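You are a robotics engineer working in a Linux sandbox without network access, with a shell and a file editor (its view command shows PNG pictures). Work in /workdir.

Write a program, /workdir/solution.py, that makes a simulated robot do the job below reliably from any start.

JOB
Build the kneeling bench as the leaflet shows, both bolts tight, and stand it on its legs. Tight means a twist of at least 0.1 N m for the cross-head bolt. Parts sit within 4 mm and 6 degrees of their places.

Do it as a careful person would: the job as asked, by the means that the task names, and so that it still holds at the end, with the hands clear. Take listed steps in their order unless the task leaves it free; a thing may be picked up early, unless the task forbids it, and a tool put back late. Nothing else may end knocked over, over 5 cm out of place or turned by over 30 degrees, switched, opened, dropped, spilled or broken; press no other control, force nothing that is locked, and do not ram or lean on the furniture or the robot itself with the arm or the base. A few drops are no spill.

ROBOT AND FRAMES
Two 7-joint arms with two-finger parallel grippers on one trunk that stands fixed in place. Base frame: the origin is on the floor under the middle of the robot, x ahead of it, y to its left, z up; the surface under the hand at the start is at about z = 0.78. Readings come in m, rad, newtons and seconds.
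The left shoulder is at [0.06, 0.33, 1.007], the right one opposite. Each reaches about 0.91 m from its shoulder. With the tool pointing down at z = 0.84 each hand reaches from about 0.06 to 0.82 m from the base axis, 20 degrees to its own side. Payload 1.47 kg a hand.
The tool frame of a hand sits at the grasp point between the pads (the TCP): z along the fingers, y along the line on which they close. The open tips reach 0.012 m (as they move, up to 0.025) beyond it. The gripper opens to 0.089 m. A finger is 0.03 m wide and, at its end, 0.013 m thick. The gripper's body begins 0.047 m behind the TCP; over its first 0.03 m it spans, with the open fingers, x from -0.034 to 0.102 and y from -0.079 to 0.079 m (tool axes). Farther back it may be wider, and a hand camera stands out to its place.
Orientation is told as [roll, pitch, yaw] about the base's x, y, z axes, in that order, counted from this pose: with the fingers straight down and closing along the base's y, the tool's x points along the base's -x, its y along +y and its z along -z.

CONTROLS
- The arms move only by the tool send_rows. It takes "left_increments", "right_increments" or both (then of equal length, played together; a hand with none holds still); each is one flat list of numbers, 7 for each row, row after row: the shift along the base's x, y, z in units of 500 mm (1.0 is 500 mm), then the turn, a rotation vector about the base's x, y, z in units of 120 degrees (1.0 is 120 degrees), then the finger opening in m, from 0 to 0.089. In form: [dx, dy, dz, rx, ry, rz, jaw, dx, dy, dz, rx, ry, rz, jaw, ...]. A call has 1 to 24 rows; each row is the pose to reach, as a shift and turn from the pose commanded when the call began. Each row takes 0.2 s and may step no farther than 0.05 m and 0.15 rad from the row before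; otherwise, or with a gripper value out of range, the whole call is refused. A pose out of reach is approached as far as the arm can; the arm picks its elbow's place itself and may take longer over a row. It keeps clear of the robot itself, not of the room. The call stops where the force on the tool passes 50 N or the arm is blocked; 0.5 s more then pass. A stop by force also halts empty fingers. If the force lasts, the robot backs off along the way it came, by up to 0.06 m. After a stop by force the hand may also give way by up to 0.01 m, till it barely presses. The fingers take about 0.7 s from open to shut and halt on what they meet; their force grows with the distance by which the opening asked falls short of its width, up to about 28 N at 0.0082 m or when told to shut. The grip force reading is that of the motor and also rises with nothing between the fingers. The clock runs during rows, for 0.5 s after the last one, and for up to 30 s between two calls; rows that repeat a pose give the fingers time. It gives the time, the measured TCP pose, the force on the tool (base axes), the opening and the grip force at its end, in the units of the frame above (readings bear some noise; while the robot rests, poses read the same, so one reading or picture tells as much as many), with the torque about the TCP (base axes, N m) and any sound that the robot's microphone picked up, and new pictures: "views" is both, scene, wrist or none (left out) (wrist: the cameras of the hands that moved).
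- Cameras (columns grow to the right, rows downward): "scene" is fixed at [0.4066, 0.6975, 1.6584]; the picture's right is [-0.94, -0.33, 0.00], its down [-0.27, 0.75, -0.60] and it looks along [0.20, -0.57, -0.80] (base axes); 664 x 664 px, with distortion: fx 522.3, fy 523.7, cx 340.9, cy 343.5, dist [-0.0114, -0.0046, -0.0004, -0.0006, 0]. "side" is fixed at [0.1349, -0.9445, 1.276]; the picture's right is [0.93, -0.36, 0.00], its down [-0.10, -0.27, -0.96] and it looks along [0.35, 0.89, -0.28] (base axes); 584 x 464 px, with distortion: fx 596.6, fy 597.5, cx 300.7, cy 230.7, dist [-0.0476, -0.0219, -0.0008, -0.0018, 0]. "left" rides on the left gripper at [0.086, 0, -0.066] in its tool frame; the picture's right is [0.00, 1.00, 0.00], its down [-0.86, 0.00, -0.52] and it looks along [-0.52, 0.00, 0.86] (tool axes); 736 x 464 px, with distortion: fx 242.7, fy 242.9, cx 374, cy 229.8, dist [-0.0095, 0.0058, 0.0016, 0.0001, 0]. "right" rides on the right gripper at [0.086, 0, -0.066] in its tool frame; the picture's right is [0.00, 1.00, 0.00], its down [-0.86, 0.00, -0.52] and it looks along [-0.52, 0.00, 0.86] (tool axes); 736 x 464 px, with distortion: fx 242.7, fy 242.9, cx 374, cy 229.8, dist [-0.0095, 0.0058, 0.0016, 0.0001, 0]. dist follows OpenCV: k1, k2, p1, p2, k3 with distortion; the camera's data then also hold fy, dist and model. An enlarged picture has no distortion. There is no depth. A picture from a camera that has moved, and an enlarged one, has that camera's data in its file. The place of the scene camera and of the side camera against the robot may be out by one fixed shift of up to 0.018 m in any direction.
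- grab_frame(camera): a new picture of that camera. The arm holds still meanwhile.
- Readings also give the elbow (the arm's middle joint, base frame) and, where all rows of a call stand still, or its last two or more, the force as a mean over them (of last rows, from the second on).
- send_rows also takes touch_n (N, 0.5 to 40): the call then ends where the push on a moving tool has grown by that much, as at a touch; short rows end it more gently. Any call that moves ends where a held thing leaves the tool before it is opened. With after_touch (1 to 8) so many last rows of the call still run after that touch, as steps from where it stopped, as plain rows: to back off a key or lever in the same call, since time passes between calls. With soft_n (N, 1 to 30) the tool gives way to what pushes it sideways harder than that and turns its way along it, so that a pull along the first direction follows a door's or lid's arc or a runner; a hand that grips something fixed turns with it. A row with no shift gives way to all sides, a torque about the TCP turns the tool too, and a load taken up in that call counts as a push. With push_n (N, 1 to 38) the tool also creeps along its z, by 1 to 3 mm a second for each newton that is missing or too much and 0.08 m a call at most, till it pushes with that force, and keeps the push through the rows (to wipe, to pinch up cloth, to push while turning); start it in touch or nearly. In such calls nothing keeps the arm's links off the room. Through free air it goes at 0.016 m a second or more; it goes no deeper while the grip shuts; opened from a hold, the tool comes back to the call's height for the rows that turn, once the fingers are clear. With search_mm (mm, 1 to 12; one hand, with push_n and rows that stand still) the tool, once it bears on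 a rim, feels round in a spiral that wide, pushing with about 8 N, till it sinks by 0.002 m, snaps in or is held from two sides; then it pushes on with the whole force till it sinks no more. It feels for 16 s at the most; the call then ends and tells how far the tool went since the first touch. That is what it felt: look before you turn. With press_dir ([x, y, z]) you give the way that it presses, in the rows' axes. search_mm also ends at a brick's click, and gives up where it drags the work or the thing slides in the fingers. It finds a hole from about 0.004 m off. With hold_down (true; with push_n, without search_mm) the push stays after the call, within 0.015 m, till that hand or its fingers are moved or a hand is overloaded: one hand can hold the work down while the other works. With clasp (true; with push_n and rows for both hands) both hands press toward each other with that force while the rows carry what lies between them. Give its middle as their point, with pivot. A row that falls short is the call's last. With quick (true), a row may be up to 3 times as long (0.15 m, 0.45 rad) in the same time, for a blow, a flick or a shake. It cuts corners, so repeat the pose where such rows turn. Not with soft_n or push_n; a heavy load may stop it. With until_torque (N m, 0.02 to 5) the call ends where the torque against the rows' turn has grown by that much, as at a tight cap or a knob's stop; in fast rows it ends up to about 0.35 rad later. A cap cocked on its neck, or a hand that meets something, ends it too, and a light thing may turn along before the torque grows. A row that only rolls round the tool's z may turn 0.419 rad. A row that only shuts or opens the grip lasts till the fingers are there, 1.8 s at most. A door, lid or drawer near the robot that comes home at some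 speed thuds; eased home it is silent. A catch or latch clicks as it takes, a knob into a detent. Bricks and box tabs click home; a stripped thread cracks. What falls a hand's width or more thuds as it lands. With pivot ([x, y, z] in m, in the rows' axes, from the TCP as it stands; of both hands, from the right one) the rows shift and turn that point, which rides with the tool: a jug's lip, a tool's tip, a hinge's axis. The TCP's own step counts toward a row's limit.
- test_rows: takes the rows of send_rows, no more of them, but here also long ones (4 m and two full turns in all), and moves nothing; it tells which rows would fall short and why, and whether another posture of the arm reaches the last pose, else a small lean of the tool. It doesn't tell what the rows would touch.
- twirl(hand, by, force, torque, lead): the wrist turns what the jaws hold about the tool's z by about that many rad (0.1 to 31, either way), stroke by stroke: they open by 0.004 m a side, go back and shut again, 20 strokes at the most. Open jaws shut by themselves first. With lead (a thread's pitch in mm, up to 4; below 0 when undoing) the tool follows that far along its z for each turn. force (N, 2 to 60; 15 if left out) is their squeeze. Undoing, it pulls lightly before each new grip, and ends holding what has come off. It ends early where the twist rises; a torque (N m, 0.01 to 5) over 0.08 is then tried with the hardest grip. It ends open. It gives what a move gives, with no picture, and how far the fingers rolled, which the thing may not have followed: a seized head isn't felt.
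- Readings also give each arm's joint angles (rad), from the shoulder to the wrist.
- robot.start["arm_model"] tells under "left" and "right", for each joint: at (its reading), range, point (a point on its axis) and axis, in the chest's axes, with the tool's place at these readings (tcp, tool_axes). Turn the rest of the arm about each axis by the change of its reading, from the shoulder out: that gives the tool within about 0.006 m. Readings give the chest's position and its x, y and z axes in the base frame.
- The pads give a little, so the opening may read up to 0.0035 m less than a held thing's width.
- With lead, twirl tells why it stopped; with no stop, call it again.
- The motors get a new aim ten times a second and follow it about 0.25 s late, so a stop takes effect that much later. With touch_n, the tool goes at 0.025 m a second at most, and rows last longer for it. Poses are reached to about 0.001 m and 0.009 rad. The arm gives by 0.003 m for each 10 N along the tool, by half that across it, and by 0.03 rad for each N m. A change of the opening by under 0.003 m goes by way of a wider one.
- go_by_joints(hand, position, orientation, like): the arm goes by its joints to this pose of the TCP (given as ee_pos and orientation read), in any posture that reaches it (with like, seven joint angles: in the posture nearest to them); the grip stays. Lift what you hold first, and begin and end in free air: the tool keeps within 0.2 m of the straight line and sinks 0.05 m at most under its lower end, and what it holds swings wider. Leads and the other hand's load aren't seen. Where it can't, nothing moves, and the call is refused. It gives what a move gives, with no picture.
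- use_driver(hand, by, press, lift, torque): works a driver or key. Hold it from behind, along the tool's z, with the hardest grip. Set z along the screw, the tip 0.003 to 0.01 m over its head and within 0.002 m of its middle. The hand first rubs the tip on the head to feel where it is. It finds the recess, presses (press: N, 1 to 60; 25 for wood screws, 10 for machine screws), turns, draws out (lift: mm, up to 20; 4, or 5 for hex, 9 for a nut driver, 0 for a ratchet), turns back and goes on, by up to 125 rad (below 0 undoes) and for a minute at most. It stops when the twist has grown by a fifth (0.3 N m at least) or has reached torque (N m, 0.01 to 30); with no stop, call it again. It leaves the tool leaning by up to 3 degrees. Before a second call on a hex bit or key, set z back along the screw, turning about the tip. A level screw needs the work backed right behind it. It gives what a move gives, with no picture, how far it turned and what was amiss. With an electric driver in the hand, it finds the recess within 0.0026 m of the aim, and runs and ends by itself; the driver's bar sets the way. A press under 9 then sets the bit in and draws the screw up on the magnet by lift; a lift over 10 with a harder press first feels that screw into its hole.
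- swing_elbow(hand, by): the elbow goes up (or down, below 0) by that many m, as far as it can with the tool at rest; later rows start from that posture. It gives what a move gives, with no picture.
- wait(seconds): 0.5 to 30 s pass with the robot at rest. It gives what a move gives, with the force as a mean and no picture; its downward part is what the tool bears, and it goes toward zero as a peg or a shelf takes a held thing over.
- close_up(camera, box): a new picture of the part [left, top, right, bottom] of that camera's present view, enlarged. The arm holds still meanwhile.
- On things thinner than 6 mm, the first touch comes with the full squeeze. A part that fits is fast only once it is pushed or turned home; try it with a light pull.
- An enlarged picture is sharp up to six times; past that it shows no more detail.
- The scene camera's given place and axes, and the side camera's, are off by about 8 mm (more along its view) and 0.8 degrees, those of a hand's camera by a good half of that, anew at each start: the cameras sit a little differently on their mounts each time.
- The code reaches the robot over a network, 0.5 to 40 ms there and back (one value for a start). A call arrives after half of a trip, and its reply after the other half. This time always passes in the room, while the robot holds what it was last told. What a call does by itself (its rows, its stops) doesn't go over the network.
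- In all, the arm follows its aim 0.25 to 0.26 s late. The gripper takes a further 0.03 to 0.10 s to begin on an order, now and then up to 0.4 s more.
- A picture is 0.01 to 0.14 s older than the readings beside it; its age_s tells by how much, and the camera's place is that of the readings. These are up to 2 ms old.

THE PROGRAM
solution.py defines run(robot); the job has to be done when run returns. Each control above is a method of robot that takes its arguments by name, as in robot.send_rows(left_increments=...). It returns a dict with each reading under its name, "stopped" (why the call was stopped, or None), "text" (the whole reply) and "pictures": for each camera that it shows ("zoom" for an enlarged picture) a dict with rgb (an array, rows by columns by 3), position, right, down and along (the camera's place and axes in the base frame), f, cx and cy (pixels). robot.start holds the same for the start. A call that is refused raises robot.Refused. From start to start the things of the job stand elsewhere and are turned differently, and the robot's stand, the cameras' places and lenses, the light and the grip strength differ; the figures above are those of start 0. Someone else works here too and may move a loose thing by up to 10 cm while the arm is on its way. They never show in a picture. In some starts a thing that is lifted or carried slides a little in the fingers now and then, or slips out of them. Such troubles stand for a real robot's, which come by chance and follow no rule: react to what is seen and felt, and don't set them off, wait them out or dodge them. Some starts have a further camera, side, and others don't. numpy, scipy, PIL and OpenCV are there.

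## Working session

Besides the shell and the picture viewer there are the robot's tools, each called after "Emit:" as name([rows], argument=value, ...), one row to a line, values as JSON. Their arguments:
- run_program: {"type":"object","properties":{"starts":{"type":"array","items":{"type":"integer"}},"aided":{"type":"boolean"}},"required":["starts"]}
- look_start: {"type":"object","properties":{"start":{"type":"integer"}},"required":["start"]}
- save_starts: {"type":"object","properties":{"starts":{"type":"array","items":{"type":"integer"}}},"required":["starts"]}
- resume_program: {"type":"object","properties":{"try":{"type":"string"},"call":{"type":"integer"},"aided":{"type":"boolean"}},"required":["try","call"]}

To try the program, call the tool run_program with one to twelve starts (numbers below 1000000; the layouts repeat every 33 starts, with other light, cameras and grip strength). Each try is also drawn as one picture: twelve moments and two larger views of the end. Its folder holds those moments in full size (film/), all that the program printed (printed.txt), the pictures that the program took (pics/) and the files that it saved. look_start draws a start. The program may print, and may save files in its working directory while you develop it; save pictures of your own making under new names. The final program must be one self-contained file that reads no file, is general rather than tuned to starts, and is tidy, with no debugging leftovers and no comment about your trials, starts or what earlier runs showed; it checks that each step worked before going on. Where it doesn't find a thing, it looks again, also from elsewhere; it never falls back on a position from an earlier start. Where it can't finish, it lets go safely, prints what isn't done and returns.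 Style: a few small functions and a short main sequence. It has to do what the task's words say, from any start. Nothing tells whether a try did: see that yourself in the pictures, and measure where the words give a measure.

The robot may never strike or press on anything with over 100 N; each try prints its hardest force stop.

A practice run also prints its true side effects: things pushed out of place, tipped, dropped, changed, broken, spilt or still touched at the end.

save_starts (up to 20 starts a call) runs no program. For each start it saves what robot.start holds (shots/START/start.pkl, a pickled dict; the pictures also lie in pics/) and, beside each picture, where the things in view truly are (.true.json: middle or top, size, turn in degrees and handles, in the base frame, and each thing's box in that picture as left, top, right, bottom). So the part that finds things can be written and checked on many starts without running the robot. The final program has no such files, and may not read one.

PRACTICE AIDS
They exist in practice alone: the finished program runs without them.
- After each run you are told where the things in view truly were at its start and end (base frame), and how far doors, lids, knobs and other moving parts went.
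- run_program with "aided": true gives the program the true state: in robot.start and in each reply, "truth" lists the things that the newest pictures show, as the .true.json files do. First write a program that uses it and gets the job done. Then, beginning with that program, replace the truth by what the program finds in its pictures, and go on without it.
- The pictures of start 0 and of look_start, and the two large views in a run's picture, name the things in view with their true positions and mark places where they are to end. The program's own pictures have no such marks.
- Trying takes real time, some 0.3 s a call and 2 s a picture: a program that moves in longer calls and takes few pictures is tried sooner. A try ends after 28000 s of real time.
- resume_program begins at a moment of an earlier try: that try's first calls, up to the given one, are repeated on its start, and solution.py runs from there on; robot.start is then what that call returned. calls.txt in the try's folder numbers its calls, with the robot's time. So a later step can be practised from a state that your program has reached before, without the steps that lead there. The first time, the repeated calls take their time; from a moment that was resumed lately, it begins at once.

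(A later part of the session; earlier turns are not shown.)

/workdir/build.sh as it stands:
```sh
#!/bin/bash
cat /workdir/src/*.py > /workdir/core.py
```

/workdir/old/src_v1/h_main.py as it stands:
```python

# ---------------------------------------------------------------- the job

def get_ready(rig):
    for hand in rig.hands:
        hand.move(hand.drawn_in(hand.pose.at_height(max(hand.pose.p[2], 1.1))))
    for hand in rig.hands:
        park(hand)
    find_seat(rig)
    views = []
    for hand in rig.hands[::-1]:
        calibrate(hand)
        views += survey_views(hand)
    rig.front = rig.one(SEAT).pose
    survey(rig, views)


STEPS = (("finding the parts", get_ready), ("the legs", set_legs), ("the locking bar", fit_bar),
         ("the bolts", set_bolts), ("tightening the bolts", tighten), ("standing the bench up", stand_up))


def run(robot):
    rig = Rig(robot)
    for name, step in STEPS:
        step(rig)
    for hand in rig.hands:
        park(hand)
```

```bash
cd /workdir && cat src/g_steps.py src/h_main.py stubs.py spy.py
```

```text
# ---------------------------------------------------------------- picking up and putting in

def approach(rig, part, plan_for, rise):
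    """Bring the best hand over a part, looking again until the part is where it was thought to be."""
    for _ in range(5):
        plan = plan_for()
        if plan.hand is None:
            raise Trouble(f"no hand can get at the {part.kind.name}")
        plan.hand.jaw, expected = part.kind.jaw, plan.ways[0][0]
        part.put(expected, part.carrier)
        travel(plan.hand, expected @ plan.grip + UP * rise)
        sight(plan.hand, part)
        if part.pose.near(expected, 0.008):
            return plan
    raise Trouble(f"the {part.kind.name} does not stay in its place")


def close_on(hand, part, grip, width):
    """Go down to a grip and shut the fingers, which centre the part between them."""
    goal = part.pose @ grip
    hand.settle(goal.at_height(hand.pose.p[2]))
    if hand.move(goal + UP * 0.002, 0.025, touch_n=6):
        raise Trouble(f"the fingers met something above the {part.kind.name}")
    hand.settle(goal)
    hand.grip(0)
    if not -0.004 < hand.opening - width < 0.003:
        raise Trouble(f"the fingers did not close on the {part.kind.name}")
    part.put(hand.pose @ grip.inv + level_error(hand, goal), hand)


def level_error(hand, goal):
    """What the hand is off its goal, but for the closing direction."""
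    error = goal.p - hand.pose.p
    return error - (error @ hand.pose.y) * hand.pose.y


def pick(rig, part, plan_for, rise, lift):
    plan = approach(rig, part, plan_for, rise)
    close_on(plan.hand, part, plan.grip, part.kind.width)
    plan.hand.shift(UP * lift, 0.05)
    sight_held(plan.hand)
    return plan


def bring(hand, goal_for):
    """Carry the held part to a place, and check both its hold and the seat once more there."""
    travel(hand, goal_for() @ hand.held.local.inv)
    sight_held(hand)
    sight_seat(hand)


def insert(hand, goal, way, depth, force, offsets):
    """Feel the held part into an opening that begins so deep before a goal; on the rim, try a little aside."""
    part, lead = hand.held, hand.held.kind.lead
    to_go = lambda: (goal @ lead - part.pose @ lead) @ way
    for offset in offsets:
        before = goal + (offset - way * (depth + 0.003))
        hand.settle(before @ part.local.inv, before @ lead)
        hand.shift(way * (to_go() - depth + 0.0075), 0.015, touch_n=force)
        if to_go() < depth - 0.0045:
            hand.shift(way * (to_go() + 0.001), 0.025, touch_n=1.5 * force)
            return
        hand.shift(way * (to_go() - depth - 0.003))
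    raise Trouble(f"the {part.kind.name} does not go in")


def let_go(hand, pose, carrier, rise):
    """Open the fingers on a part that now rests in a pose, and draw them up."""
    part = hand.held
    hand.grip(part.kind.jaw)
    part.put(pose, carrier)
    hand.shift(UP * rise)


def around(a, b, count):
    """Offsets in steps of two vectors, nearest first."""
    steps = sorted(itertools.product(range(-3, 4), repeat=2), key=lambda step: np.hypot(step[0], 1.1 * step[1]))
    return [i * a + j * b for i, j in steps[:1] + steps[:count]]


def next_move(parts, places, plan_for):
    """The part and place to begin with, so that all parts can be brought to a place each."""
    cost = {(i, j): plan_for(part, place).cost for i, part in enumerate(parts) for j, place in enumerate(places)}
    pairs = min((list(enumerate(order)) for order in itertools.permutations(range(len(places)), len(parts))),
                key=lambda pairs: sum(min(cost[pair], 1e3) for pair in pairs))
    i, j = min(pairs, key=cost.get)
    return parts[i], places[j]


def open_places(rig, kind, places):
    """The loose parts of a kind, and the places on the seat that none of them has yet."""
    fitted = [part.local.p for part in rig.all(kind) if part.carrier]
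    return ([part for part in rig.all(kind) if not part.carrier],
            [place for place in places if all(length(place - other) > 0.03 for other in fitted)])


# ---------------------------------------------------------------- the steps of the leaflet

def lower_leg(hand, goal):
    """Feel one corner of the tipped leg into its slot, draw it to the slot's end and let the other corner follow."""
    leg, tip = hand.held, goal.x * 0.08
    tipped = (goal + (0.005 * UP - 0.003 * goal.y)).turned(-tip, goal @ LEG.lead)
    insert(hand, tipped, -UP, 0.007, 3.5, [k * 0.0006 * goal.x for k in (0, 1, -1, 0, 2, -2, 3, -3)])
    hand.shift(0.005 * goal.y, 0.015, touch_n=2.5)
    corner = leg.pose @ LEG.lead
    if not hand.move(leg.pose.turned(tip, corner) @ leg.local.inv, 0.025, corner, touch_n=3.5):
        hand.shift(UP * (goal.p[2] - leg.pose.p[2]), 0.015, touch_n=3.5)
    hand.grip(0.025)


def set_legs(rig):
    """Both legs go into their slots with the tall edge away from the robot."""
    seat = rig.one(SEAT)
    grips = [pinch(UP * depth, yaw, lean) for yaw in (np.pi / 2, -np.pi / 2)
             for depth, lean in ((0.117, 0), (0.12, 0.15), (0.124, 0.3), (0.12, -0.15), (0.124, -0.3), (0.13, 0.45))]
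    plan_for = lambda leg, slot: choose(rig, leg, grips, upright_ways(leg, leg.pose, 0.075),
                                        upright_ways(leg, seat.pose @ Pose(slot), 0.075))
    while open_places(rig, LEG, SLOTS)[0]:
        leg, slot = next_move(*open_places(rig, LEG, SLOTS), plan_for)
        hand = pick(rig, leg, lambda: plan_for(leg, slot), 0.075, 0.031).hand
        bring(hand, lambda: seat.pose @ Pose(slot + UP * 0.032))
        goal = seat.pose @ Pose(slot)
        lower_leg(hand, goal)
        let_go(hand, goal, seat, 0.075)
        confirm(hand, leg)


# Places of the bar's middle along the seat: its nose meets the first leg, the first push ends, it meets the second.
FIRST_LEG, THROUGH, SECOND_LEG = -0.352, -0.135, -0.032
OVERHANG = 0.1


def bar_grips(offsets, sides, leans):
    return [pinch(np.array([offset, 0, -0.0055]), side, lean) for offset in offsets for side in sides for lean in leans]


def in_mortise(end, along):
    """The bar's pose on the seat with its middle so far along, coming from one end (-1 or 1)."""
    return flat([-end * along, 0, MORTISE], 0 if end < 0 else np.pi)


def crowding(rig, pose):
    """How close the bar would come to other things in a pose; infinite if it would touch them."""
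    free = gaps(placed(BAR.boxes, pose), rig.boxes(rig.one(BAR)))
    return np.sum((0.01 / free) ** 2) if free.min() > 0.005 else np.inf


def plan_threading(rig, source):
    """The hand and grip that take the bar from a pose and push it in from one end of the seat."""
    seat, bar = rig.one(SEAT), rig.one(BAR)
    lanes = [[seat.pose @ in_mortise(end, along) for along in (FIRST_LEG - 0.02, THROUGH)] for end in (-1, 1)]
    return choose(rig, bar, bar_grips([-OVERHANG], [np.pi], [-0.18]), upright_ways(bar, source, 0.06),
                  [lane for lane in lanes if crowding(rig, lane[0]) < np.inf])


def pass_bar(rig):
    """Lay the bar across the seat, where the hand that is to thread it can take it."""
    seat, bar = rig.one(SEAT), rig.one(BAR)
    grips = [(grip, cost + 30 * abs(grip.p[0]))
             for grip, cost in bar_grips((0, -0.04, -0.08), (0, np.pi), (0, 0.2, -0.2, 0.35))]
    plan_to = lambda spot: choose(rig, bar, grips, upright_ways(bar, bar.pose, 0.06),
                                  upright_ways(bar, seat.pose @ spot, 0.05))

    def cost(spot):
        onward = crowding(rig, seat.pose @ spot + UP * 0.012) + plan_threading(rig, seat.pose @ spot).cost
        return onward + plan_to(spot).cost if onward < np.inf else np.inf

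    spot = min((flat([0, y, 0.009], yaw) for y in (0.025, 0.045) for yaw in (0.85, 1.0, 1.15, np.pi / 2, -1.0)), key=cost)
    plan = pick(rig, bar, lambda: plan_to(spot), 0.06, 0.03)
    spot = seat.pose.inv @ plan.ways[1][0]
    bring(plan.hand, lambda: seat.pose @ spot + UP * 0.025)
    plan.hand.move((seat.pose @ spot + -UP * 0.004) @ bar.local.inv, 0.025, touch_n=3)
    let_go(plan.hand, seat.pose @ spot, None, 0.06)


def start_bar(rig):
    """Push the bar through the first leg until its nose rests on the seat."""
    seat, bar = rig.one(SEAT), rig.one(BAR)
    if plan_threading(rig, bar.pose).cost > 8:
        pass_bar(rig)
    plan = pick(rig, bar, lambda: plan_threading(rig, bar.pose), 0.06, 0.025)
    hand, end = plan.hand, np.sign((seat.pose.inv @ plan.ways[1][0]).p[0])
    bring(hand, lambda: seat.pose @ in_mortise(end, FIRST_LEG - 0.02))
    thread_bar(hand, end, FIRST_LEG, THROUGH)
    droop = np.arctan2(BAR_RESTS - 0.009, THROUGH - FIRST_LEG - 2 * LEG_FACE)
    rests = seat.pose @ in_mortise(end, THROUGH) + UP * (BAR_RESTS - MORTISE)
    let_go(hand, rests.turned(rests.y * droop, seat.pose @ [end * (0.16 - LEG_FACE), 0, 0.01]), seat, 0.06)


def thread_bar(hand, end, touching, along):
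    """Feel the held bar's nose into the mortise that it is about to touch, and push it on."""
    seat = hand.rig.one(SEAT)
    entered = seat.pose @ in_mortise(end, touching + 0.014)
    insert(hand, entered, entered.x, 0.014, 2.5, around(0.002 * UP, 0.002 * entered.y, 13))
    slide_bar(hand, end, along)


def slide_bar(hand, end, along):
    goal = hand.rig.one(SEAT).pose @ in_mortise(end, along)
    if hand.shift(((goal.p - hand.held.pose.p) @ goal.x) * goal.x, 0.025, touch_n=3):
        raise Trouble("the locking bar jams")


def centre_bar(rig):
    """Draw the bar on from between the legs, stroke by stroke, until its holes lie over the inserts."""
    seat, bar = rig.one(SEAT), rig.one(BAR)
    for _ in range(6):
        end = -np.sign(bar.local.x[0])
        along = -end * bar.local.p[0]
        if length(bar.local @ BAR_HOLES - in_mortise(end, 0) @ BAR_HOLES).max() < 0.0016 and along > -0.005:
            return
        goal = min(0.0, along + 0.118)
        middle = -(along + goal) / 2
        grips = (bar_grips([middle + 0.026], [np.pi], [0]) + bar_grips([middle - 0.026], [0], [0]))
        plan = approach(rig, bar, lambda: choose(rig, bar, grips, [[bar.pose, bar.pose + UP * 0.06]],
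                                                 [[seat.pose @ in_mortise(end, goal)]]), 0.06)
        hand = plan.hand
        close_on(hand, bar, plan.grip, BAR.width)
        sight_held(hand)
        along = -end * (seat.pose.inv @ bar.pose).p[0]
        hand.settle(seat.pose @ in_mortise(end, along) @ bar.local.inv)
        if along < SECOND_LEG - 0.006:
            slide_bar(hand, end, min(goal, SECOND_LEG - 0.006))
        if along < SECOND_LEG < goal:
            thread_bar(hand, end, SECOND_LEG, goal)
        rests = seat.pose @ in_mortise(end, goal) + UP * (BAR_RESTS - MORTISE)
        hand.settle(rests @ bar.local.inv + UP * 0.0005)
        let_go(hand, rests, seat, 0.06)
        sight_bar(hand)
    raise Trouble("the bar's holes do not come over the inserts")


def fit_bar(rig):
    if not rig.one(BAR).carrier:
        start_bar(rig)
    centre_bar(rig)


def set_bolts(rig):
    """Both bolts go through the bar's holes onto the inserts."""
    seat, bar = rig.one(SEAT), rig.one(BAR)
    grips = [pinch(-0.0075 * UP, 0, lean, -0.018 * lean) for lean in (0, 0.15, 0.3, 0.45)]
    holes = [at_height(hole, BOLT_LOOSE) for hole in bar.local @ BAR_HOLES]
    plan_for = lambda bolt, hole: choose(rig, bolt, grips, upright_ways(bolt, bolt.pose, 0.05),
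                                         upright_ways(bolt, seat.pose @ Pose(hole), 0.05))
    while open_places(rig, BOLT, holes)[0]:
        bolt, hole = next_move(*open_places(rig, BOLT, holes), plan_for)
        plan = pick(rig, bolt, lambda: plan_for(bolt, hole), 0.05, 0.03)
        hand, place = plan.hand, seat.pose.inv @ plan.ways[1][0]
        bring(hand, lambda: seat.pose @ place + UP * 0.04)
        goal = seat.pose @ place
        insert(hand, goal, -UP, 0.0295, 2.5, around(0.0008 * X, 0.0008 * Y, 13))
        let_go(hand, goal, seat, 0.05)
        confirm(hand, bolt)


def drive(hand, bolt):
    """Set the driver's tip in a bolt's head and lean on it, which runs the motor, until it sinks no more."""
    driver = hand.held
    for offset in around(0.0012 * X, 0.0012 * Y, 4):
        above = flat(bolt.pose.p + offset + UP * 0.003, heading(driver.pose.x))
        hand.settle(above @ driver.local.inv, above.p)
        hand.shift(-UP * 0.016, 0.02, touch_n=3)
        for push in range(10):
            before = hand.pose.p[2]
            hand.follow([hand.pose] * 8, push_n=11, press_dir=list(-UP))
            if push and before - hand.pose.p[2] < 0.0004:
                break
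        hand.shift(UP * 0.03, 0.04)
        sight_held(hand)
        if is_tight(hand, bolt):
            return
    raise Trouble("a bolt does not draw tight")


def tighten(rig):
    """The electric driver draws both bolts tight and goes back into its block."""
    driver = rig.one(DRIVER)
    loose = [bolt for bolt in rig.all(BOLT) if bolt.local.p[2] > BOLT_TIGHT + 0.002]
    grips = [pinch(UP * depth, 0, lean) for depth, lean in ((0.1625, 0), (0.165, 0.12), (0.167, 0.24))]
    over = lambda bolt: upright_ways(bolt, bolt.pose, 0.03)
    plan = pick(rig, driver, lambda: choose(rig, driver, grips, upright_ways(driver, driver.pose, 0.085),
                                            *map(over, loose)), 0.075, 0.085)
    hand, home = plan.hand, flat(at_height(driver.pose.p, DRIVER_TIP), heading(driver.pose.x))
    for bolt in sorted(loose, key=lambda bolt: -length(bolt.pose.p - home.p)):
        way = best_ways(hand, driver, plan.grip, [over(bolt)])[1][0]
        bring(hand, lambda: Pose(bolt.pose.p + UP * 0.03, way[0].R))
        drive(hand, bolt)
    travel(hand, (home + UP * 0.09) @ driver.local.inv)
    sight_held(hand)
    insert(hand, home, -UP, 0.064, 3.5, around(0.002 * X, 0.002 * Y, 13))
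    let_go(hand, home, None, 0.075)


# ---------------------------------------------------------------- turning the bench over

ON_SIDE, STANDING = np.radians(95.9), np.radians(172.1)
PROFILE = np.array([(0, y, z) for y, z in ((0.08, 0), (-0.08, 0), (0.08, -0.02), (-0.08, -0.02),
                                           (0.065, 0.144), (-0.065, 0.162))])


def rolled(base, angle, clear=0.0):
    """The seat's frame with the bench rolled toward the robot by an angle, centred over a place on the table."""
    R = turn(-angle * X)
    outline = PROFILE @ R.T
    return base @ Pose([0, -(outline[:, 1].min() + outline[:, 1].max()) / 2, clear - outline[:, 2].min()], R)


def can_follow(hand, poses):
    sparse = [poses[round(k)] for k in np.linspace(0, len(poses) - 1, 24)]
    return "every row is in reach" in hand.rig.robot.test_rows(**hand.rows(sparse))["text"]


def roll_options(rig, base, angles, grips, back):
    """Ways to roll the bench through some angles that touch nothing: cost, hand, grip and where it ends."""
    seat = rig.one(SEAT)
    bench, others = rig.riders(seat), rig.boxes(seat)[1:]
    for along, across, yaw in itertools.product((0, 0.04, -0.04), (0, -0.02, -0.04), (0, 0.15, -0.15)):
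        shift = np.array([along, across, 0])
        poses = roll_poses(base, shift, yaw, angles)[::3]
        free = gaps(np.concatenate([placed(bench, pose) for pose in poses[1:]]), others)
        if free.min() < 0.004:
            continue
        for hand, (grip, cost) in itertools.product(rig.hands, grips):
            tool = [pose @ grip for pose in poses]
            tool += [tool[0] + UP * 0.08, tool[-1] @ Pose(-UP * back)]
            reach = min(hand.spare_reach(pose) for pose in tool)
            room = gaps(np.concatenate([hand.boxes(pose, 0.05) for pose in tool]), others)
            if reach > 0.005 and room.min() > 0.004:
                cost += (0.03 / reach) ** 2 + np.sum((0.01 / free) ** 2) + 12 * length(shift) + 5 * abs(yaw)
                yield cost + (hand.roll(tool[0]) / 2.3) ** 4, hand, grip, shift, yaw


def roll_poses(base, shift, yaw, angles):
    shares = np.linspace(0, 1, 25)
    return [rolled(base @ flat(share * shift, share * yaw), angles[0] + share * (angles[1] - angles[0]), 0.007)
            for share in shares]


def way_out(hand, pose, back):
    """Poses that draw the open fingers back off the bench, and then up while they swing to point down."""
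    free = pose @ Pose(-UP * back)
    return glide(pose, free, 0.05) + glide(free, hand.drawn_in(tool_down(at_height(free.p, TRAVEL), tool_yaw(free))), 0.12)


def roll_bench(rig, start, end, short, grips, width, back):
    """Lift the bench a little, roll it from one resting angle almost to the next, and set it down."""
    seat = rig.one(SEAT)
    base = lambda: seat.pose @ rolled(Pose(), start).inv
    for hand in rig.hands:
        park(hand)
    for _, hand, grip, shift, yaw in sorted(roll_options(rig, base(), (start, end - short), grips, back),
                                            key=first)[:60]:
        hand.jaw, above = width + 0.022, seat.pose @ grip + UP * 0.08
        tool = [pose @ grip for pose in roll_poses(base(), shift, yaw, (start, end - short))]
        if can_follow(hand, route(hand, above) + tool + way_out(hand, tool[-1], back)):
            break
    else:
        raise Trouble("no hand can turn the bench")
    travel(hand, above)
    sight_bench(hand, start)
    place = base()
    close_on(hand, seat, grip, width)
    poses = [pose @ seat.local.inv for pose in roll_poses(place, shift, yaw, (start, end - short))]
    hand.settle(poses[0])
    hand.follow(poses[1:])
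    hand.shift(-UP * 0.03, 0.02, touch_n=6)
    hand.grip(width + 0.022)
    seat.put(rolled(place @ flat(shift, yaw), end))
    hand.follow(way_out(hand, hand.pose, back))


def stand_up(rig):
    """Two quarter turns toward the robot: by the bar onto its side, then by the seat's edge onto its legs."""
    seat = rig.one(SEAT)
    if seat.pose.z[2] > 0.5:
        grips = [pinch(UP * 0.0035, yaw, lean) for yaw in (0, np.pi) for lean in (0, 0.2, -0.2)]
        roll_bench(rig, 0, ON_SIDE, 0.05, grips, BAR.width, 0.04)
    edge = Pose([0, -0.08, -0.01], turn(X * np.pi / 2))
    grips = [(edge @ grip, cost / 3) for grip, cost in
             (pinch(-UP * depth, yaw, lean) for yaw in (0, np.pi)
              for depth, lean in ((0.056, 0), (0.05, 0.25), (0.05, -0.25), (0.044, 0.5), (0.044, -0.5)))]
    roll_bench(rig, ON_SIDE, STANDING, 0.015, grips, 0.02, 0.065)


# ---------------------------------------------------------------- the job

def get_ready(rig):
    views = [hand.look() for hand in rig.hands]
    for hand in rig.hands:
        hand.move(hand.drawn_in(hand.pose.at_height(max(hand.pose.p[2], 1.1))))
    for hand in rig.hands:
        park(hand)
    find_seat(rig, views)
    for hand in rig.hands[::-1]:
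        calibrate(hand)
    rig.front = rig.one(SEAT).pose
    survey(rig)


STEPS = (("finding the parts", get_ready), ("the legs", set_legs), ("the locking bar", fit_bar),
         ("the bolts", set_bolts), ("tightening the bolts", tighten), ("standing the bench up", stand_up))


def run(robot):
    rig = Rig(robot)
    for name, step in STEPS:
        step(rig)
    for hand in rig.hands:
        park(hand)
import spy,core
from spy import *
from fake import from_truth,complete
def corners(part): return np.concatenate([b[0]+np.array(list(itertools.product((-1,1),repeat=3)))@b[1:] for b in part.boxes])
def both(hand,part,m=.02):
    v=[hand.look()]; T=list(spy.SPY.truth)
    if part.kind in (BOLT,): v.append(hand.look(corners(part),m))
    elif part.kind is DRIVER: v.append(hand.look([part.pose.p,part.pose@[0,0,.09]],.025))
    elif part.kind is LEG and part.carrier is hand:
        c=corners(part); c=c[np.argsort(c[:,2])[:4]]; v.append(hand.look(c[np.argsort(-(c@hand.pose.x))[:2]],.025))
    spy.SPY.truth=T+spy.SPY.truth
    return v
old_cal=core.calibrate
def calibrate(hand):
    r,n=old_cal(hand); log('cal',hand.side,n,r.x,'rms',np.sqrt(np.mean(r.fun[:2*n]**2)).round(2),r.fun[:2*n].round(1),err(hand.rig.one(SEAT)))
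old_survey=core.survey
old_look=core.look_down
VIEWS=[]
def look_down(rig,p): v=old_look(rig,p); VIEWS.extend(v); log('look_down',p); return v
def survey(rig):
    try: old_survey(rig)
    finally:
        spy.SPY.truth=list({(t['name'],tuple(t['centre'])):t for t in spy.SPY.all}.values())
        record('survey',rig,None,None,VIEWS)
        for p in rig.parts[1:]:
            if p.kind.name in NAMES:
                log('survey',p.kind.name,err(p)); t=true_of(p)
                if length(p.pose@CENTRE[p.kind.name]-t['centre'])>.003: print('survey',p.kind.name,err(p))
def sight(hand,part):
    b=state(hand.rig); v=both(hand,part); log('sight',part.kind.name,err(part)); t=true_of(part)
    if t is None or length(part.pose@CENTRE[part.kind.name]-t['centre'])>.04:
        hand.rig.robot.grab_frame(camera='scene'); t=true_of(part) or t
    d=t['centre']-part.pose@CENTRE[part.kind.name]
    if length(d)>.004: log('MOVED',part.kind.name,d,t); print('moved',part.kind.name,np.round(d,3),t['tilt'])
    if not part.carrier:
        per=2*np.pi/part.kind.turns; dy=0 if part.kind is BOLT else (np.radians(t['yaw'])+(np.pi if part.kind is LEG else 0)-heading(part.pose.x)+per/2)%per-per/2
        if length(d)>.0015: part.put(flat(part.pose.p+d*[1,1,0],heading(part.pose.x)+dy))
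    record('sight',hand.rig,hand,part,v,b)
def sight_held(hand):
    part=hand.held; b=state(hand.rig); v=both(hand,part,.008); log('held',part.kind.name,err(part),'jaw',hand.opening); t=true_of(part)
    d=t['centre']-part.pose@CENTRE[part.kind.name] if t else np.zeros(3)
    if part.kind is BAR and t and abs(d[2])>.0015 and abs(part.local.p[0])>.03:
        arm=(part.pose.p-hand.pose.p)@part.pose.x; log('PITCH',d,t); print('pitched bar',np.round(d,3),t['tilt'])
        part.put(part.pose.turned(-part.pose.y*np.arcsin(np.clip(d[2]/arm,-1,1)),hand.pose@[0,0,.012]),hand); d=t['centre']-part.pose.p
    if .0008<length(d)<=.002: part.put(part.pose+(d@hand.pose.x)*hand.pose.x,hand)
    if length(d)>.002:
        log('SLID',d,t); print('slid',part.kind.name,np.round(d,3),t['tilt']); part.put(part.pose+d,hand)
    record('held',hand.rig,hand,part,v,b)
    if length(d)>.04 or t is None: raise Trouble('lost')
def sight_seat(hand):
    seat=hand.rig.one(SEAT); b=state(hand.rig); v=[hand.look()]; log('seat',err(seat)); t=true_of(seat)
    if t and length(t['centre']-seat.pose@[0,0,-.01])>.0012: log('MOVED seat'); seat.put(from_truth(t).pose)
    record('seat',hand.rig,hand,seat,v,b)
def overview(hand):
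    seat=hand.rig.one(SEAT); travel(hand,lookout(hand,seat.pose.p,1.03,.3)); v=[hand.look()]; T=spy.SPY.truth
    v.append(hand.look(seat.pose@(INSERTS+UP*.03),.03)); spy.SPY.truth=T
    return v
def confirm(hand,part):
    b=state(hand.rig); v=both(hand,part); log('confirm',part.kind.name,err(part)); record('confirm',hand.rig,hand,part,v,b)
def sight_bar(hand):
    bar=hand.rig.one(BAR); v=overview(hand); b=state(hand.rig); log('bar',err(bar)); t=true_of(bar); d=t['centre']-bar.pose.p
    if length(d)>.0014: bar.put(bar.pose+(d@bar.pose.x)*bar.pose.x,bar.carrier)
    record('bar',hand.rig,hand,bar,v,b)
def sight_bench(hand,angle):
    seat=hand.rig.one(SEAT); b=state(hand.rig); v=[hand.look()]; log('bench',err(seat)); t=true_of(seat); d=t['centre']-seat.pose@[0,0,-.01]
    if length(d)>.002: seat.put(seat.pose+d*[1,1,0])
    record('bench',hand.rig,hand,seat,v,b,angle=angle)
def is_tight(hand,bolt):
    b=state(hand.rig); v=[hand.look(bolt.pose.p,.02)]; t=true_of(bolt); log('tight?',t['centre'],t['foot_top_z'],t['yaw']); record('tight',hand.rig,hand,bolt,v,b)
    if t['foot_top_z'][1]<.8335: bolt.put(bolt.pose.at_height(SEAT_TOP+BOLT_TIGHT),bolt.carrier); return True
for n in 'look_down calibrate survey sight sight_held sight_seat confirm sight_bar sight_bench is_tight'.split(): setattr(core,n,globals()[n])
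trace('lower_leg','close_on','let_go','insert','drive','roll_bench')
"""development wrapper: logs calls, keeps the truth, records what the perception saw"""
import os,sys,pickle,time,copy,traceback
import numpy as np, cv2
import core
from core import *
np.set_printoptions(precision=4,suppress=True,linewidth=220)
LOG=open('log.txt','w') if '/runs/' in os.getcwd() else sys.stdout
NAMES={'seat':'bench seat','leg':'bench leg','locking bar':'locking bar','bolt':'cross-head bolt','electric driver':'electric cross screwdriver'}
CENTRE={'seat':[0,0,-.01],'leg':[0,0,.087],'locking bar':[0,0,0],'bolt':[0,0,-.0195],'electric driver':[0,0,.153]}
class Spy:
    def __init__(s,robot):
        s._r=robot; s.start=robot.start; s.truth=robot.start.get('truth',[]); s.all=list(s.truth); s.n=0; s.t=0; s.Refused=robot.Refused; s.views=[]; s.k=0
    def __getattr__(s,name):
        f=getattr(s._r,name)
        def call(**kw):
            r=f(**kw); s.n+=1; s.t=r.get('time_s',s.t)
            if r.get('pictures'): s.truth=r.get('truth',[]); s.all+=s.truth
            if name=='send_rows':
                h='left' if 'left_increments' in kw else 'right'
                ex=[l[:150] for l in r['text'].split('\n') if not l.startswith(('left_','right_','chest','time_s','left joints','right joints','stops so far','truth'))]
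                ex=[l.replace("the force on the tool changed by as much as was asked",'touch')[:60] if 'as much as was' in l else l for l in ex]
                if ex or 'push_n' in kw or 'touch_n' in kw:
                    log('    ',h[0],{k:v for k,v in kw.items() if 'incr' not in k and k!='press_dir'},r[h+'_ee_pos'],'F',r.get(h+'_mean force',r[h+'_force']),'M',r[h+'_moment'],'jaw',r[h+'_opening'],*ex)
            if name=='test_rows' and 'every row' not in r['text']: log('     test',r['text'][:170].replace('\n',' '))
            return r
        return call
SPY=None
def log(*a): print(f'{SPY.n:3d} {SPY.t:5.1f}' if SPY else '',*a,file=LOG,flush=True)
def true_of(part,truth=None):
    c=part.pose@CENTRE[part.kind.name]
    T=[t for t in (SPY.truth if truth is None else truth) if t['name']==NAMES[part.kind.name]]
    return min(T,key=lambda t:length(np.array(t['centre'])-c),default=None)
def err(part):
    t=true_of(part)
    return 'unseen' if t is None else f"err {np.round((part.pose@CENTRE[part.kind.name]-t['centre'])*1000,1)} yaw {np.degrees(heading(part.pose.x)):.1f}/{t['yaw']} tilt {np.degrees(np.arccos(min(1,part.pose.z[2]))):.1f}/{t['tilt']}"
def state(rig):
    idx=lambda c: None if c is None else c.side if isinstance(c,Hand) else rig.parts.index(c)
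    return dict(parts=[(p.kind.name,p.local.p,p.local.R,idx(p.carrier)) for p in rig.parts],
                reading={k:v for k,v in rig.reading.items() if k not in('pictures','truth','text','arm_model')},
                hands={h.side:(h.fix.copy(),h.jaw) for h in rig.hands},front=(rig.front.p,rig.front.R) if hasattr(rig,'front') else None)
def pack(v):
    d=dict(v.__dict__); d={k:d[k] for k in('rgb','mounted','f','centre','dist','size','camera','in_front')}
    d['rgb']=cv2.imencode('.png',d['rgb'],[cv2.IMWRITE_PNG_COMPRESSION,1])[1]
    for k in('mounted','camera'): d[k]=(d[k].p,d[k].R)
    return d
def record(kind,rig,hand,part,views,before=None,truth=None,**extra):
    os.makedirs('rec',exist_ok=True); SPY.k+=1
    pickle.dump(dict(kind=kind,side=hand and hand.side,part=part and rig.parts.index(part),views=[pack(v) for v in views],state=before or state(rig),after=state(rig),truth=SPY.truth if truth is None else truth,**extra),
                open(f"rec/{SPY.k:03d}_{kind}_{part.kind.name.split()[-1] if part else ''}.pkl",'wb'))
def trace(*names):
    for name in names:
        def wrap_(f,name=name):
            def g(*a,**k):
                try: return f(*a,**k)
                finally: log(name,*[x.side if isinstance(x,Hand) else x.kind.name for x in a if isinstance(x,(Hand,Part))],*[f'{x.pose.p} lean {np.arccos(min(1,-x.pose.z[2])):.2f} roll {x.roll(x.pose):.1f} q7 {x.read("joint angles")[6]:.1f} jaw {x.opening}' for x in a[:1] if isinstance(x,Hand)])
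            return g
        setattr(core,name,wrap_(getattr(core,name)))
def run(robot):
    global SPY
    SPY=Spy(robot); t=time.time()
    try: core.run(SPY); log('END')
    except Exception as e:
        log('FAIL',traceback.format_exc()[-900:]); print('FAIL',repr(e),[f.name for f in traceback.extract_tb(e.__traceback__)][2:])
    print(f'sim {SPY.t:.0f} real {time.time()-t:.0f}')
KINDS={k.name:k for k in vars(core).values() if isinstance(k,Kind)}
def set_state(rig,st):
    rig.parts=[Part(KINDS[n],Pose(p,R)) for n,p,R,c in st['parts']]
    for part,(n,p,R,c) in zip(rig.parts,st['parts']):
        part.carrier=None if c is None else rig.hands[c=='right'] if isinstance(c,str) else rig.parts[c]
    for h in rig.hands: h.fix,h.jaw=st['hands'][h.side]
    if st.get('front'): rig.front=Pose(*st['front'])
def resume(robot,rec):
    global SPY
    import glob
    start=dict(robot.start)
    if 'left_ee_pos' not in start: start=dict(robot.wait(seconds=.5))
    start['pictures']={c:robot.grab_frame(camera=c)['pictures'][c] for c in('left','right')}
    SPY=Spy(robot); SPY.start=start; rig=Rig(SPY)
    set_state(rig,pickle.load(open(glob.glob('/workdir/runs/'+rec+'*')[0],'rb'))['after'])
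    return rig
```

```bash
cd /workdir && cat recs.py t_held2.py t_loc.py t_bit.py t_a.py fake.py; ls runs | tail -30; ls runs/032_start14 runs/032_start14/rec; du -sh runs; df -h . | tail -1; free -m
```

```text
"""offline access to recorded views"""
import glob,pickle,cv2,numpy as np,core
from core import *
import spy
def unpack(d):
    v=View.__new__(View); v.__dict__.update(d); v.rgb=cv2.imdecode(d['rgb'],1); v.mounted=Pose(*d['mounted']); v.camera=Pose(*d['camera']); return v
class Still:
    def __init__(s): s.start=pickle.load(open('/workdir/shots/0/start.pkl','rb'))
_still=Still()
def load(f,after=False):
    r=pickle.load(open(f,'rb')); rig=Rig(_still); st=r['after' if after else 'state']; rig.reading=st['reading']; spy.set_state(rig,st)
    r['views']=[unpack(v) for v in r['views']]; r['rig']=rig; r['hand']=r['side'] and rig.hands[r['side']=='right']; r['part']=r['part'] and rig.parts[r['part']]; r['file']=f
    return r
def files(pat,runs='02[78]'): return sorted(glob.glob(f'/workdir/runs/{runs}'+('' if 'start' in runs else '*')+f'/rec/*{pat}*'))
_load=load
def load(f,after=False):
    r=_load(f,after); h=r['hand']
    for v in r['views']:
        v.rig=r['rig']
        if not hasattr(v,'in_front'):
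            if h is not None and r['kind']!='cal': v.in_front=h.boxes(h.pose,h.opening)
            else:
                P=v.mounted@r['rig'].hands[0].mount.inv; v.in_front=placed(gripper_boxes(OPEN),P)
    return r
def draw(view,parts,motion=Pose(),col=(0,255,255),im=None,up=1):
    if im is None: im=cv2.resize(view.rgb[...,::-1],None,fx=up,fy=up,interpolation=cv2.INTER_CUBIC)
    for part in parts:
        o=[p.boxes for p in view.rig.parts[1:] if p not in parts]+[np.zeros((0,4,3))]
        P,_=silhouette(view,part,motion,np.concatenate(o))
        for q in view.pixels(P): cv2.circle(im,tuple(np.round((q+.5)*up-.5).astype(int)),1,col,-1)
    return im
def terr(r,pose=None):
    part=r['part']; pose=pose or part.pose; c=pose@spy.CENTRE[part.kind.name]
    T=[t for t in r['truth'] if t['name']==spy.NAMES[part.kind.name]]
    t=min(T,key=lambda t:length(np.array(t['centre'])-c)); per=180/max(1,part.kind.turns/2)
    return (c-t['centre'])*1000,(np.degrees(heading(pose.x))-t['yaw']+per/2)%per-per/2,t
np.set_printoptions(precision=2,suppress=True,linewidth=200)
from recs import *
import sys,time
kind=sys.argv[1]
RS=[load(f) for f in files('held_'+kind,sys.argv[2])]
R={'leg':(.03,.2),'bar':(.02,.15),'bolt':(.008,.3),'driver':(.02,.15)}[kind]
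for W in eval(sys.argv[3]):
    core.W[:]=W; E=[]
    for r in RS:
        h=r['hand']; p=r['part']; P=h.pose; rig=r['rig']; L=p.pose; pv=P@[0,0,.012]; e0,_,tt=terr(r)
        q0=refit(rig,r['views'],p,np.r_[shifts(P.y*.002,P.x*.0005),turns(P.x*.015,P.z*.015)],7,pv)
        q=refit(rig,r['views'],p,np.r_[shifts(P.x*R[0],P.z*R[0],P.y*.001),turns(P.y*R[1],P.x*.005,P.z*.005)],12,pv)
        m=p.pose@L.inv; e,_,_=terr(r); lead=(p.pose@p.kind.lead-L@p.kind.lead)@P.R*1000
        E.append([q0,q,*(e@P.R),*lead,np.degrees(turn_vector(m.R)@P.y),length(e0)]); p.put(L,h)
    E=np.array(E); ok=E[:,-1]<1.5
    print(W,'q',E[:,:2].mean(0),'err>2:',(length(E[:,2:5])>2).sum(),'of',len(E),'median',np.median(E[ok,2:9],0),'p80',np.percentile(np.abs(E[ok,2:9]),80,0),flush=True)
    if len(sys.argv)>4:
        for r,e in zip(RS,E):
            if length(e[2:5])>2 or e[-1]>1.5: print(r['file'].split('/')[3][9:],r['file'].split('/')[-1][:3],e.round(2))
from recs import *
import sys
pat=sys.argv[1]; RS=[load(f) for f in files(pat,'032')][::int(sys.argv[3])]
for W in eval(sys.argv[2]):
    core.W[:]=W; E=[]; rng=np.random.default_rng(0)
    for r in RS:
        p=r['part'] or r['rig'].one(SEAT); r['part']=p; rig=r['rig']; L=p.pose; size=length(p.kind.boxes[0][1:3]).max()
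        e0,y0,t=terr(r); d=rng.uniform(-.004,.004,3); p.put(L.turned(UP*d[2]/max(size,.05),L.p)+d*[1,1,0],p.carrier)
        q=refit(rig,r['views'],p,level_motions(.006,.006/size)); e,dy,_=terr(r)
        E.append([q,*e[:2],dy if p.kind is not BOLT else 0,*(p.pose.p-L.p)[:2]*1000,np.degrees(heading((p.pose@L.inv).x)) if p.kind is not BOLT else 0,length(e0[:2])]); p.put(L,p.carrier)
    E=np.array(E); ok=E[:,-1]<.8
    print(pat,W,'q',np.percentile(E[:,0],[0,50]),'err>1.5:',(length(E[:,1:3])>1.5).sum(),'of',len(E),'mean',E[:,1:4].mean(0),'p90',np.percentile(np.abs(E[:,1:4]),90,0),'moved p90',np.percentile(np.abs(E[ok,4:7]),90,0) if ok.any() else '',flush=True)
    if len(sys.argv)>4:
        for r,e in zip(RS,E):
            if length(e[1:3])>1.5 or abs(e[3])>1.5: print('  ',r['file'].split('/')[3][9:],r['file'].split('/')[-1][:3],e.round(2))
from recs import *
core.W[:]=[.7,0,.3,1]
ims=[]
for f in (files('held_driver','032')+files('held_driver','02[78]'))[1::2][:32]:
    r=load(f); p=r['part']; P=r['hand'].pose; v=r['views'][1]; p.kind=BIT; L=p.pose
    q=refit(r['rig'],[v],p,turns(P.y*.035,P.x*.015),9,p.pose@[0,0,.17]); c=v.pixels(L.p).astype(int)+150
    im=cv2.copyMakeBorder(draw(v,[p]),150,150,150,150,0)[c[1]-60:c[1]+90,c[0]-50:c[0]+50].copy(); cv2.putText(im,'%.2f'%q,(0,12),0,.4,(255,255,255)); ims.append(cv2.resize(im,None,fx=1.4,fy=1.4))
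cv2.imwrite('pics/m.png',np.vstack([np.hstack(ims[i:i+8]) for i in (0,8,16,24)]))
from recs import *
from mont import mont
import sys
ims=[]
for a in sys.argv[3:]:
    s,n,*k=a.split(':'); r=load(files(n+'_*','*_start'+s)[-1]); p=r['part']
    for v in ([r['views'][int(k[0])]] if k else r['views']):
        im=np.uint8(255*(v.rgb[...,::-1]/255.)**.6).copy(); ims.append(draw(v,[p],im=im))
mont(ims,cols=int(sys.argv[2]),w=int(sys.argv[1]))
"""kinematic dry run of the planner on saved layouts"""
import sys,pickle,time,traceback
import numpy as np, core
from core import *
from lay import things
from scipy.spatial.transform import Rotation as Ro
def from_truth(t):
    n=t['name']; c=np.array(t['centre']); y=np.radians(t.get('yaw',0))
    if n=='bench seat':
        y=y if np.sin(y)>0 else y+np.pi
        return Part(SEAT,flat(at_height(c,SEAT_TOP),y))
    if n=='bench leg': return Part(LEG,flat(at_height(c,LEG_FOOT),y+np.pi))
    if n=='locking bar': return Part(BAR,flat(at_height(c,TABLE+.009),y))
    if n=='cross-head bolt': return Part(BOLT,flat(at_height(c,TABLE+.039),0))
    if n=='electric cross screwdriver': return Part(DRIVER,flat(at_height(c,DRIVER_TIP),y))
    if n=='cross screwdriver': return Part(HAND_DRIVER,flat(at_height(c,DRIVER_TIP),y))
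    if n=='tool block': return Part(TOOL_BLOCK,flat(at_height(c,TABLE),y))
    if n=='leg holder': return Part(HOLDER,flat(at_height(c,TABLE),y))
def complete(parts):
    k=lambda K:[p for p in parts if p.kind is K]
    seat=k(SEAT)[0].pose
    if not k(DRIVER): parts+= [Part(DRIVER,(seat@flat([.36,0,0])).at_height(DRIVER_TIP)),Part(HAND_DRIVER,(seat@flat([.36,-.083,0])).at_height(DRIVER_TIP))]
    if not k(TOOL_BLOCK):
        a,b=k(DRIVER)[0].pose.p,k(HAND_DRIVER)[0].pose.p; parts.append(Part(TOOL_BLOCK,flat(at_height((a+b)/2,TABLE),heading(b-a))))
    if not k(HOLDER):
        a,b=sorted(k(LEG),key=lambda l:-(l.pose.p@seat.x)); d=unit(b.pose.p-a.pose.p); parts.append(Part(HOLDER,flat(at_height(a.pose.p+.06*d,TABLE),heading(d))))
    return parts
class Fake:
    def __init__(s,n):
        s.start=pickle.load(open(f'shots/{n}/start.pkl','rb')); s.r=dict(s.start); s.t=0; s.calls=0; s.trace=[]
    def send_rows(s,touch_n=None,push_n=None,press_dir=None,**kw):
        for h in s.rig.hands:
            inc=kw.get(h.side+'_increments')
            if inc is None: continue
            inc=np.reshape(inc,(-1,7)); assert len(inc)<=24
            P=h.pose; prev=P
            for r in inc:
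                Q=Pose(P.p+r[:3]*.5,turn(r[3:6]*np.radians(120))@P.R)
                assert length(Q.p-prev.p)<=.05 and length(turn_vector(Q.R@prev.R.T))<=.15,('step',length(Q.p-prev.p)); prev=Q
                assert h.spare_reach(Q)>-.003,('reach',h.side,Q.p)
                s.trace.append((h.side,Q))
            s.r=dict(s.r); s.r[h.side+'_ee_pos']=list(Q.p); s.r[h.side+'_orientation']=list(Ro.from_matrix(Q.R@DOWNWARD).as_euler('xyz'))
            s.r[h.side+'_opening']=r[6] if r[6]>0 else s.width
            q=list(s.r[h.side+'_joint angles']); q[6]=h.sign*h.roll(Q); s.r[h.side+'_joint angles']=q
            s.t+=len(inc)*.2+.5; s.calls+=1
        s.r['stopped']=None; s.r['text']=''
        return s.r
    def test_rows(s,**kw): return {'text':'every row is in reach'}
def dry(n,parts=None,verbose=True):
    f=Fake(n); rig=Rig(f); f.rig=rig; out=[]
    rig.parts+=parts or complete([p for p in map(from_truth,{(t['name'],tuple(np.round(t['centre'],2))):t for t in things(n)}.values()) if p])
    for name in 'sight sight_held sight_seat confirm sight_bar sight_bench'.split(): setattr(core,name,lambda *a:None)
    core.is_tight=lambda *a:True
    def close_on(hand,part,grip,width):
        f.width=width; P=part.pose@grip
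        out.append(f"{part.kind.name[:3]}:{hand.side[0]} ln{np.arccos(min(1,-P.z[2])):.2f} r{hand.roll(P):.1f} s{hand.spare_reach(P)*1000:.0f}")
        old(hand,part,grip,width)
    old=dry.close_on; core.close_on=close_on
    t=time.time(); rig.front=rig.one(SEAT).pose
    try:
        for h in rig.hands: h.move(h.drawn_in(h.pose.at_height(max(h.pose.p[2],1.1))))
        for name,step in STEPS[1:]: step(rig)
        res='ok'
    except Exception as e:
        res='FAIL '+repr(e)+(traceback.format_exc()[-600:] if not isinstance(e,Trouble) else '')
    if verbose: print(n,res,f't={f.t:.0f} calls={f.calls} cpu={time.time()-t:.0f}',' | '.join(out),flush=True)
    return res
dry.close_on=core.close_on
if __name__=='__main__':
    for n in map(int,sys.argv[1:]): dry(n)
021_start6
022_start1
022_start6
023_start6
024_start6
025_start6
026_start6
027_start10
027_start2
027_start3
027_start6
028_start0
028_start1
028_start11
028_start4
028_start5
028_start7
028_start8
028_start9
029_start11
030_start11
031_start11
032_start12
032_start13
032_start14
032_start15
032_start16
032_start17
032_start18
032_start19
runs/032_start14:
calls.txt
film
film.png
log.txt
pics
printed.txt
rec
solution.py

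runs/032_start14/rec:
001_survey_.pkl
002_sight_leg.pkl
003_held_leg.pkl
004_held_leg.pkl
005_seat_seat.pkl
006_confirm_leg.pkl
007_sight_leg.pkl
008_held_leg.pkl
009_held_leg.pkl
010_seat_seat.pkl
011_confirm_leg.pkl
012_sight_bar.pkl
013_held_bar.pkl
014_held_bar.pkl
015_seat_seat.pkl
016_sight_bar.pkl
017_held_bar.pkl
018_held_bar.pkl
019_seat_seat.pkl
020_sight_bar.pkl
021_held_bar.pkl
022_bar_bar.pkl
023_sight_bar.pkl
024_held_bar.pkl
025_bar_bar.pkl
026_sight_bolt.pkl
027_held_bolt.pkl
028_held_bolt.pkl
029_seat_seat.pkl
030_confirm_bolt.pkl
031_sight_bolt.pkl
032_held_bolt.pkl
033_held_bolt.pkl
034_seat_seat.pkl
035_confirm_bolt.pkl
036_sight_driver.pkl
037_sight_driver.pkl
038_held_driver.pkl
039_held_driver.pkl
040_seat_seat.pkl
041_held_driver.pkl
042_tight_bolt.pkl
043_held_driver.pkl
044_tight_bolt.pkl
045_held_driver.pkl
046_seat_seat.pkl
047_held_driver.pkl
048_tight_bolt.pkl
049_held_driver.pkl
050_bench_seat.pkl
051_bench_seat.pkl
1.8G	runs
/dev/vda        252G  3.3G   78G   4% /
               total        used        free      shared  buff/cache   available
Mem:            3987         354        3427          13         429        3632
Swap:              0           0           0
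```

```bash
cd /workdir && export OMP_NUM_THREADS=1 && cat mont.py && ./build.sh && python t_a.py 736 2 14:005 14:010 14:015 14:019 14:029 14:040
```

```text
import sys,glob,cv2,numpy as np
def mont(files,out='/workdir/pics/m.png',cols=3,w=600):
    ims=[]
    for f in files:
        im=cv2.imread(f) if isinstance(f,str) else f
        s=min(w/im.shape[1], w*464/736/im.shape[0]) if im.shape[1]>1.3*im.shape[0] else w/im.shape[1]
        im=cv2.resize(im,None,fx=s,fy=s,interpolation=cv2.INTER_AREA)
        if isinstance(f,str): cv2.putText(im,f.split('/')[-1][:-4],(4,16),0,.5,(0,255,255),1)
        ims.append(im)
    H=max(i.shape[0] for i in ims); rows=-(-len(ims)//cols)
    M=np.zeros((H*rows,w*cols,3),np.uint8)
    for k,i in enumerate(ims): M[k//cols*H:k//cols*H+i.shape[0],k%cols*w:k%cols*w+min(w,i.shape[1])]=i[:,:w]
    cv2.imwrite(out,M)
if __name__=='__main__':
    run=sorted(glob.glob(f'/workdir/runs/{sys.argv[1]}*'))[-1]
    fs=[sorted(glob.glob(f'{run}/pics/{int(n):03d}_*.png'))[0] for n in sys.argv[4:]]
    mont(fs,cols=int(sys.argv[2]),w=int(sys.argv[3]))
```

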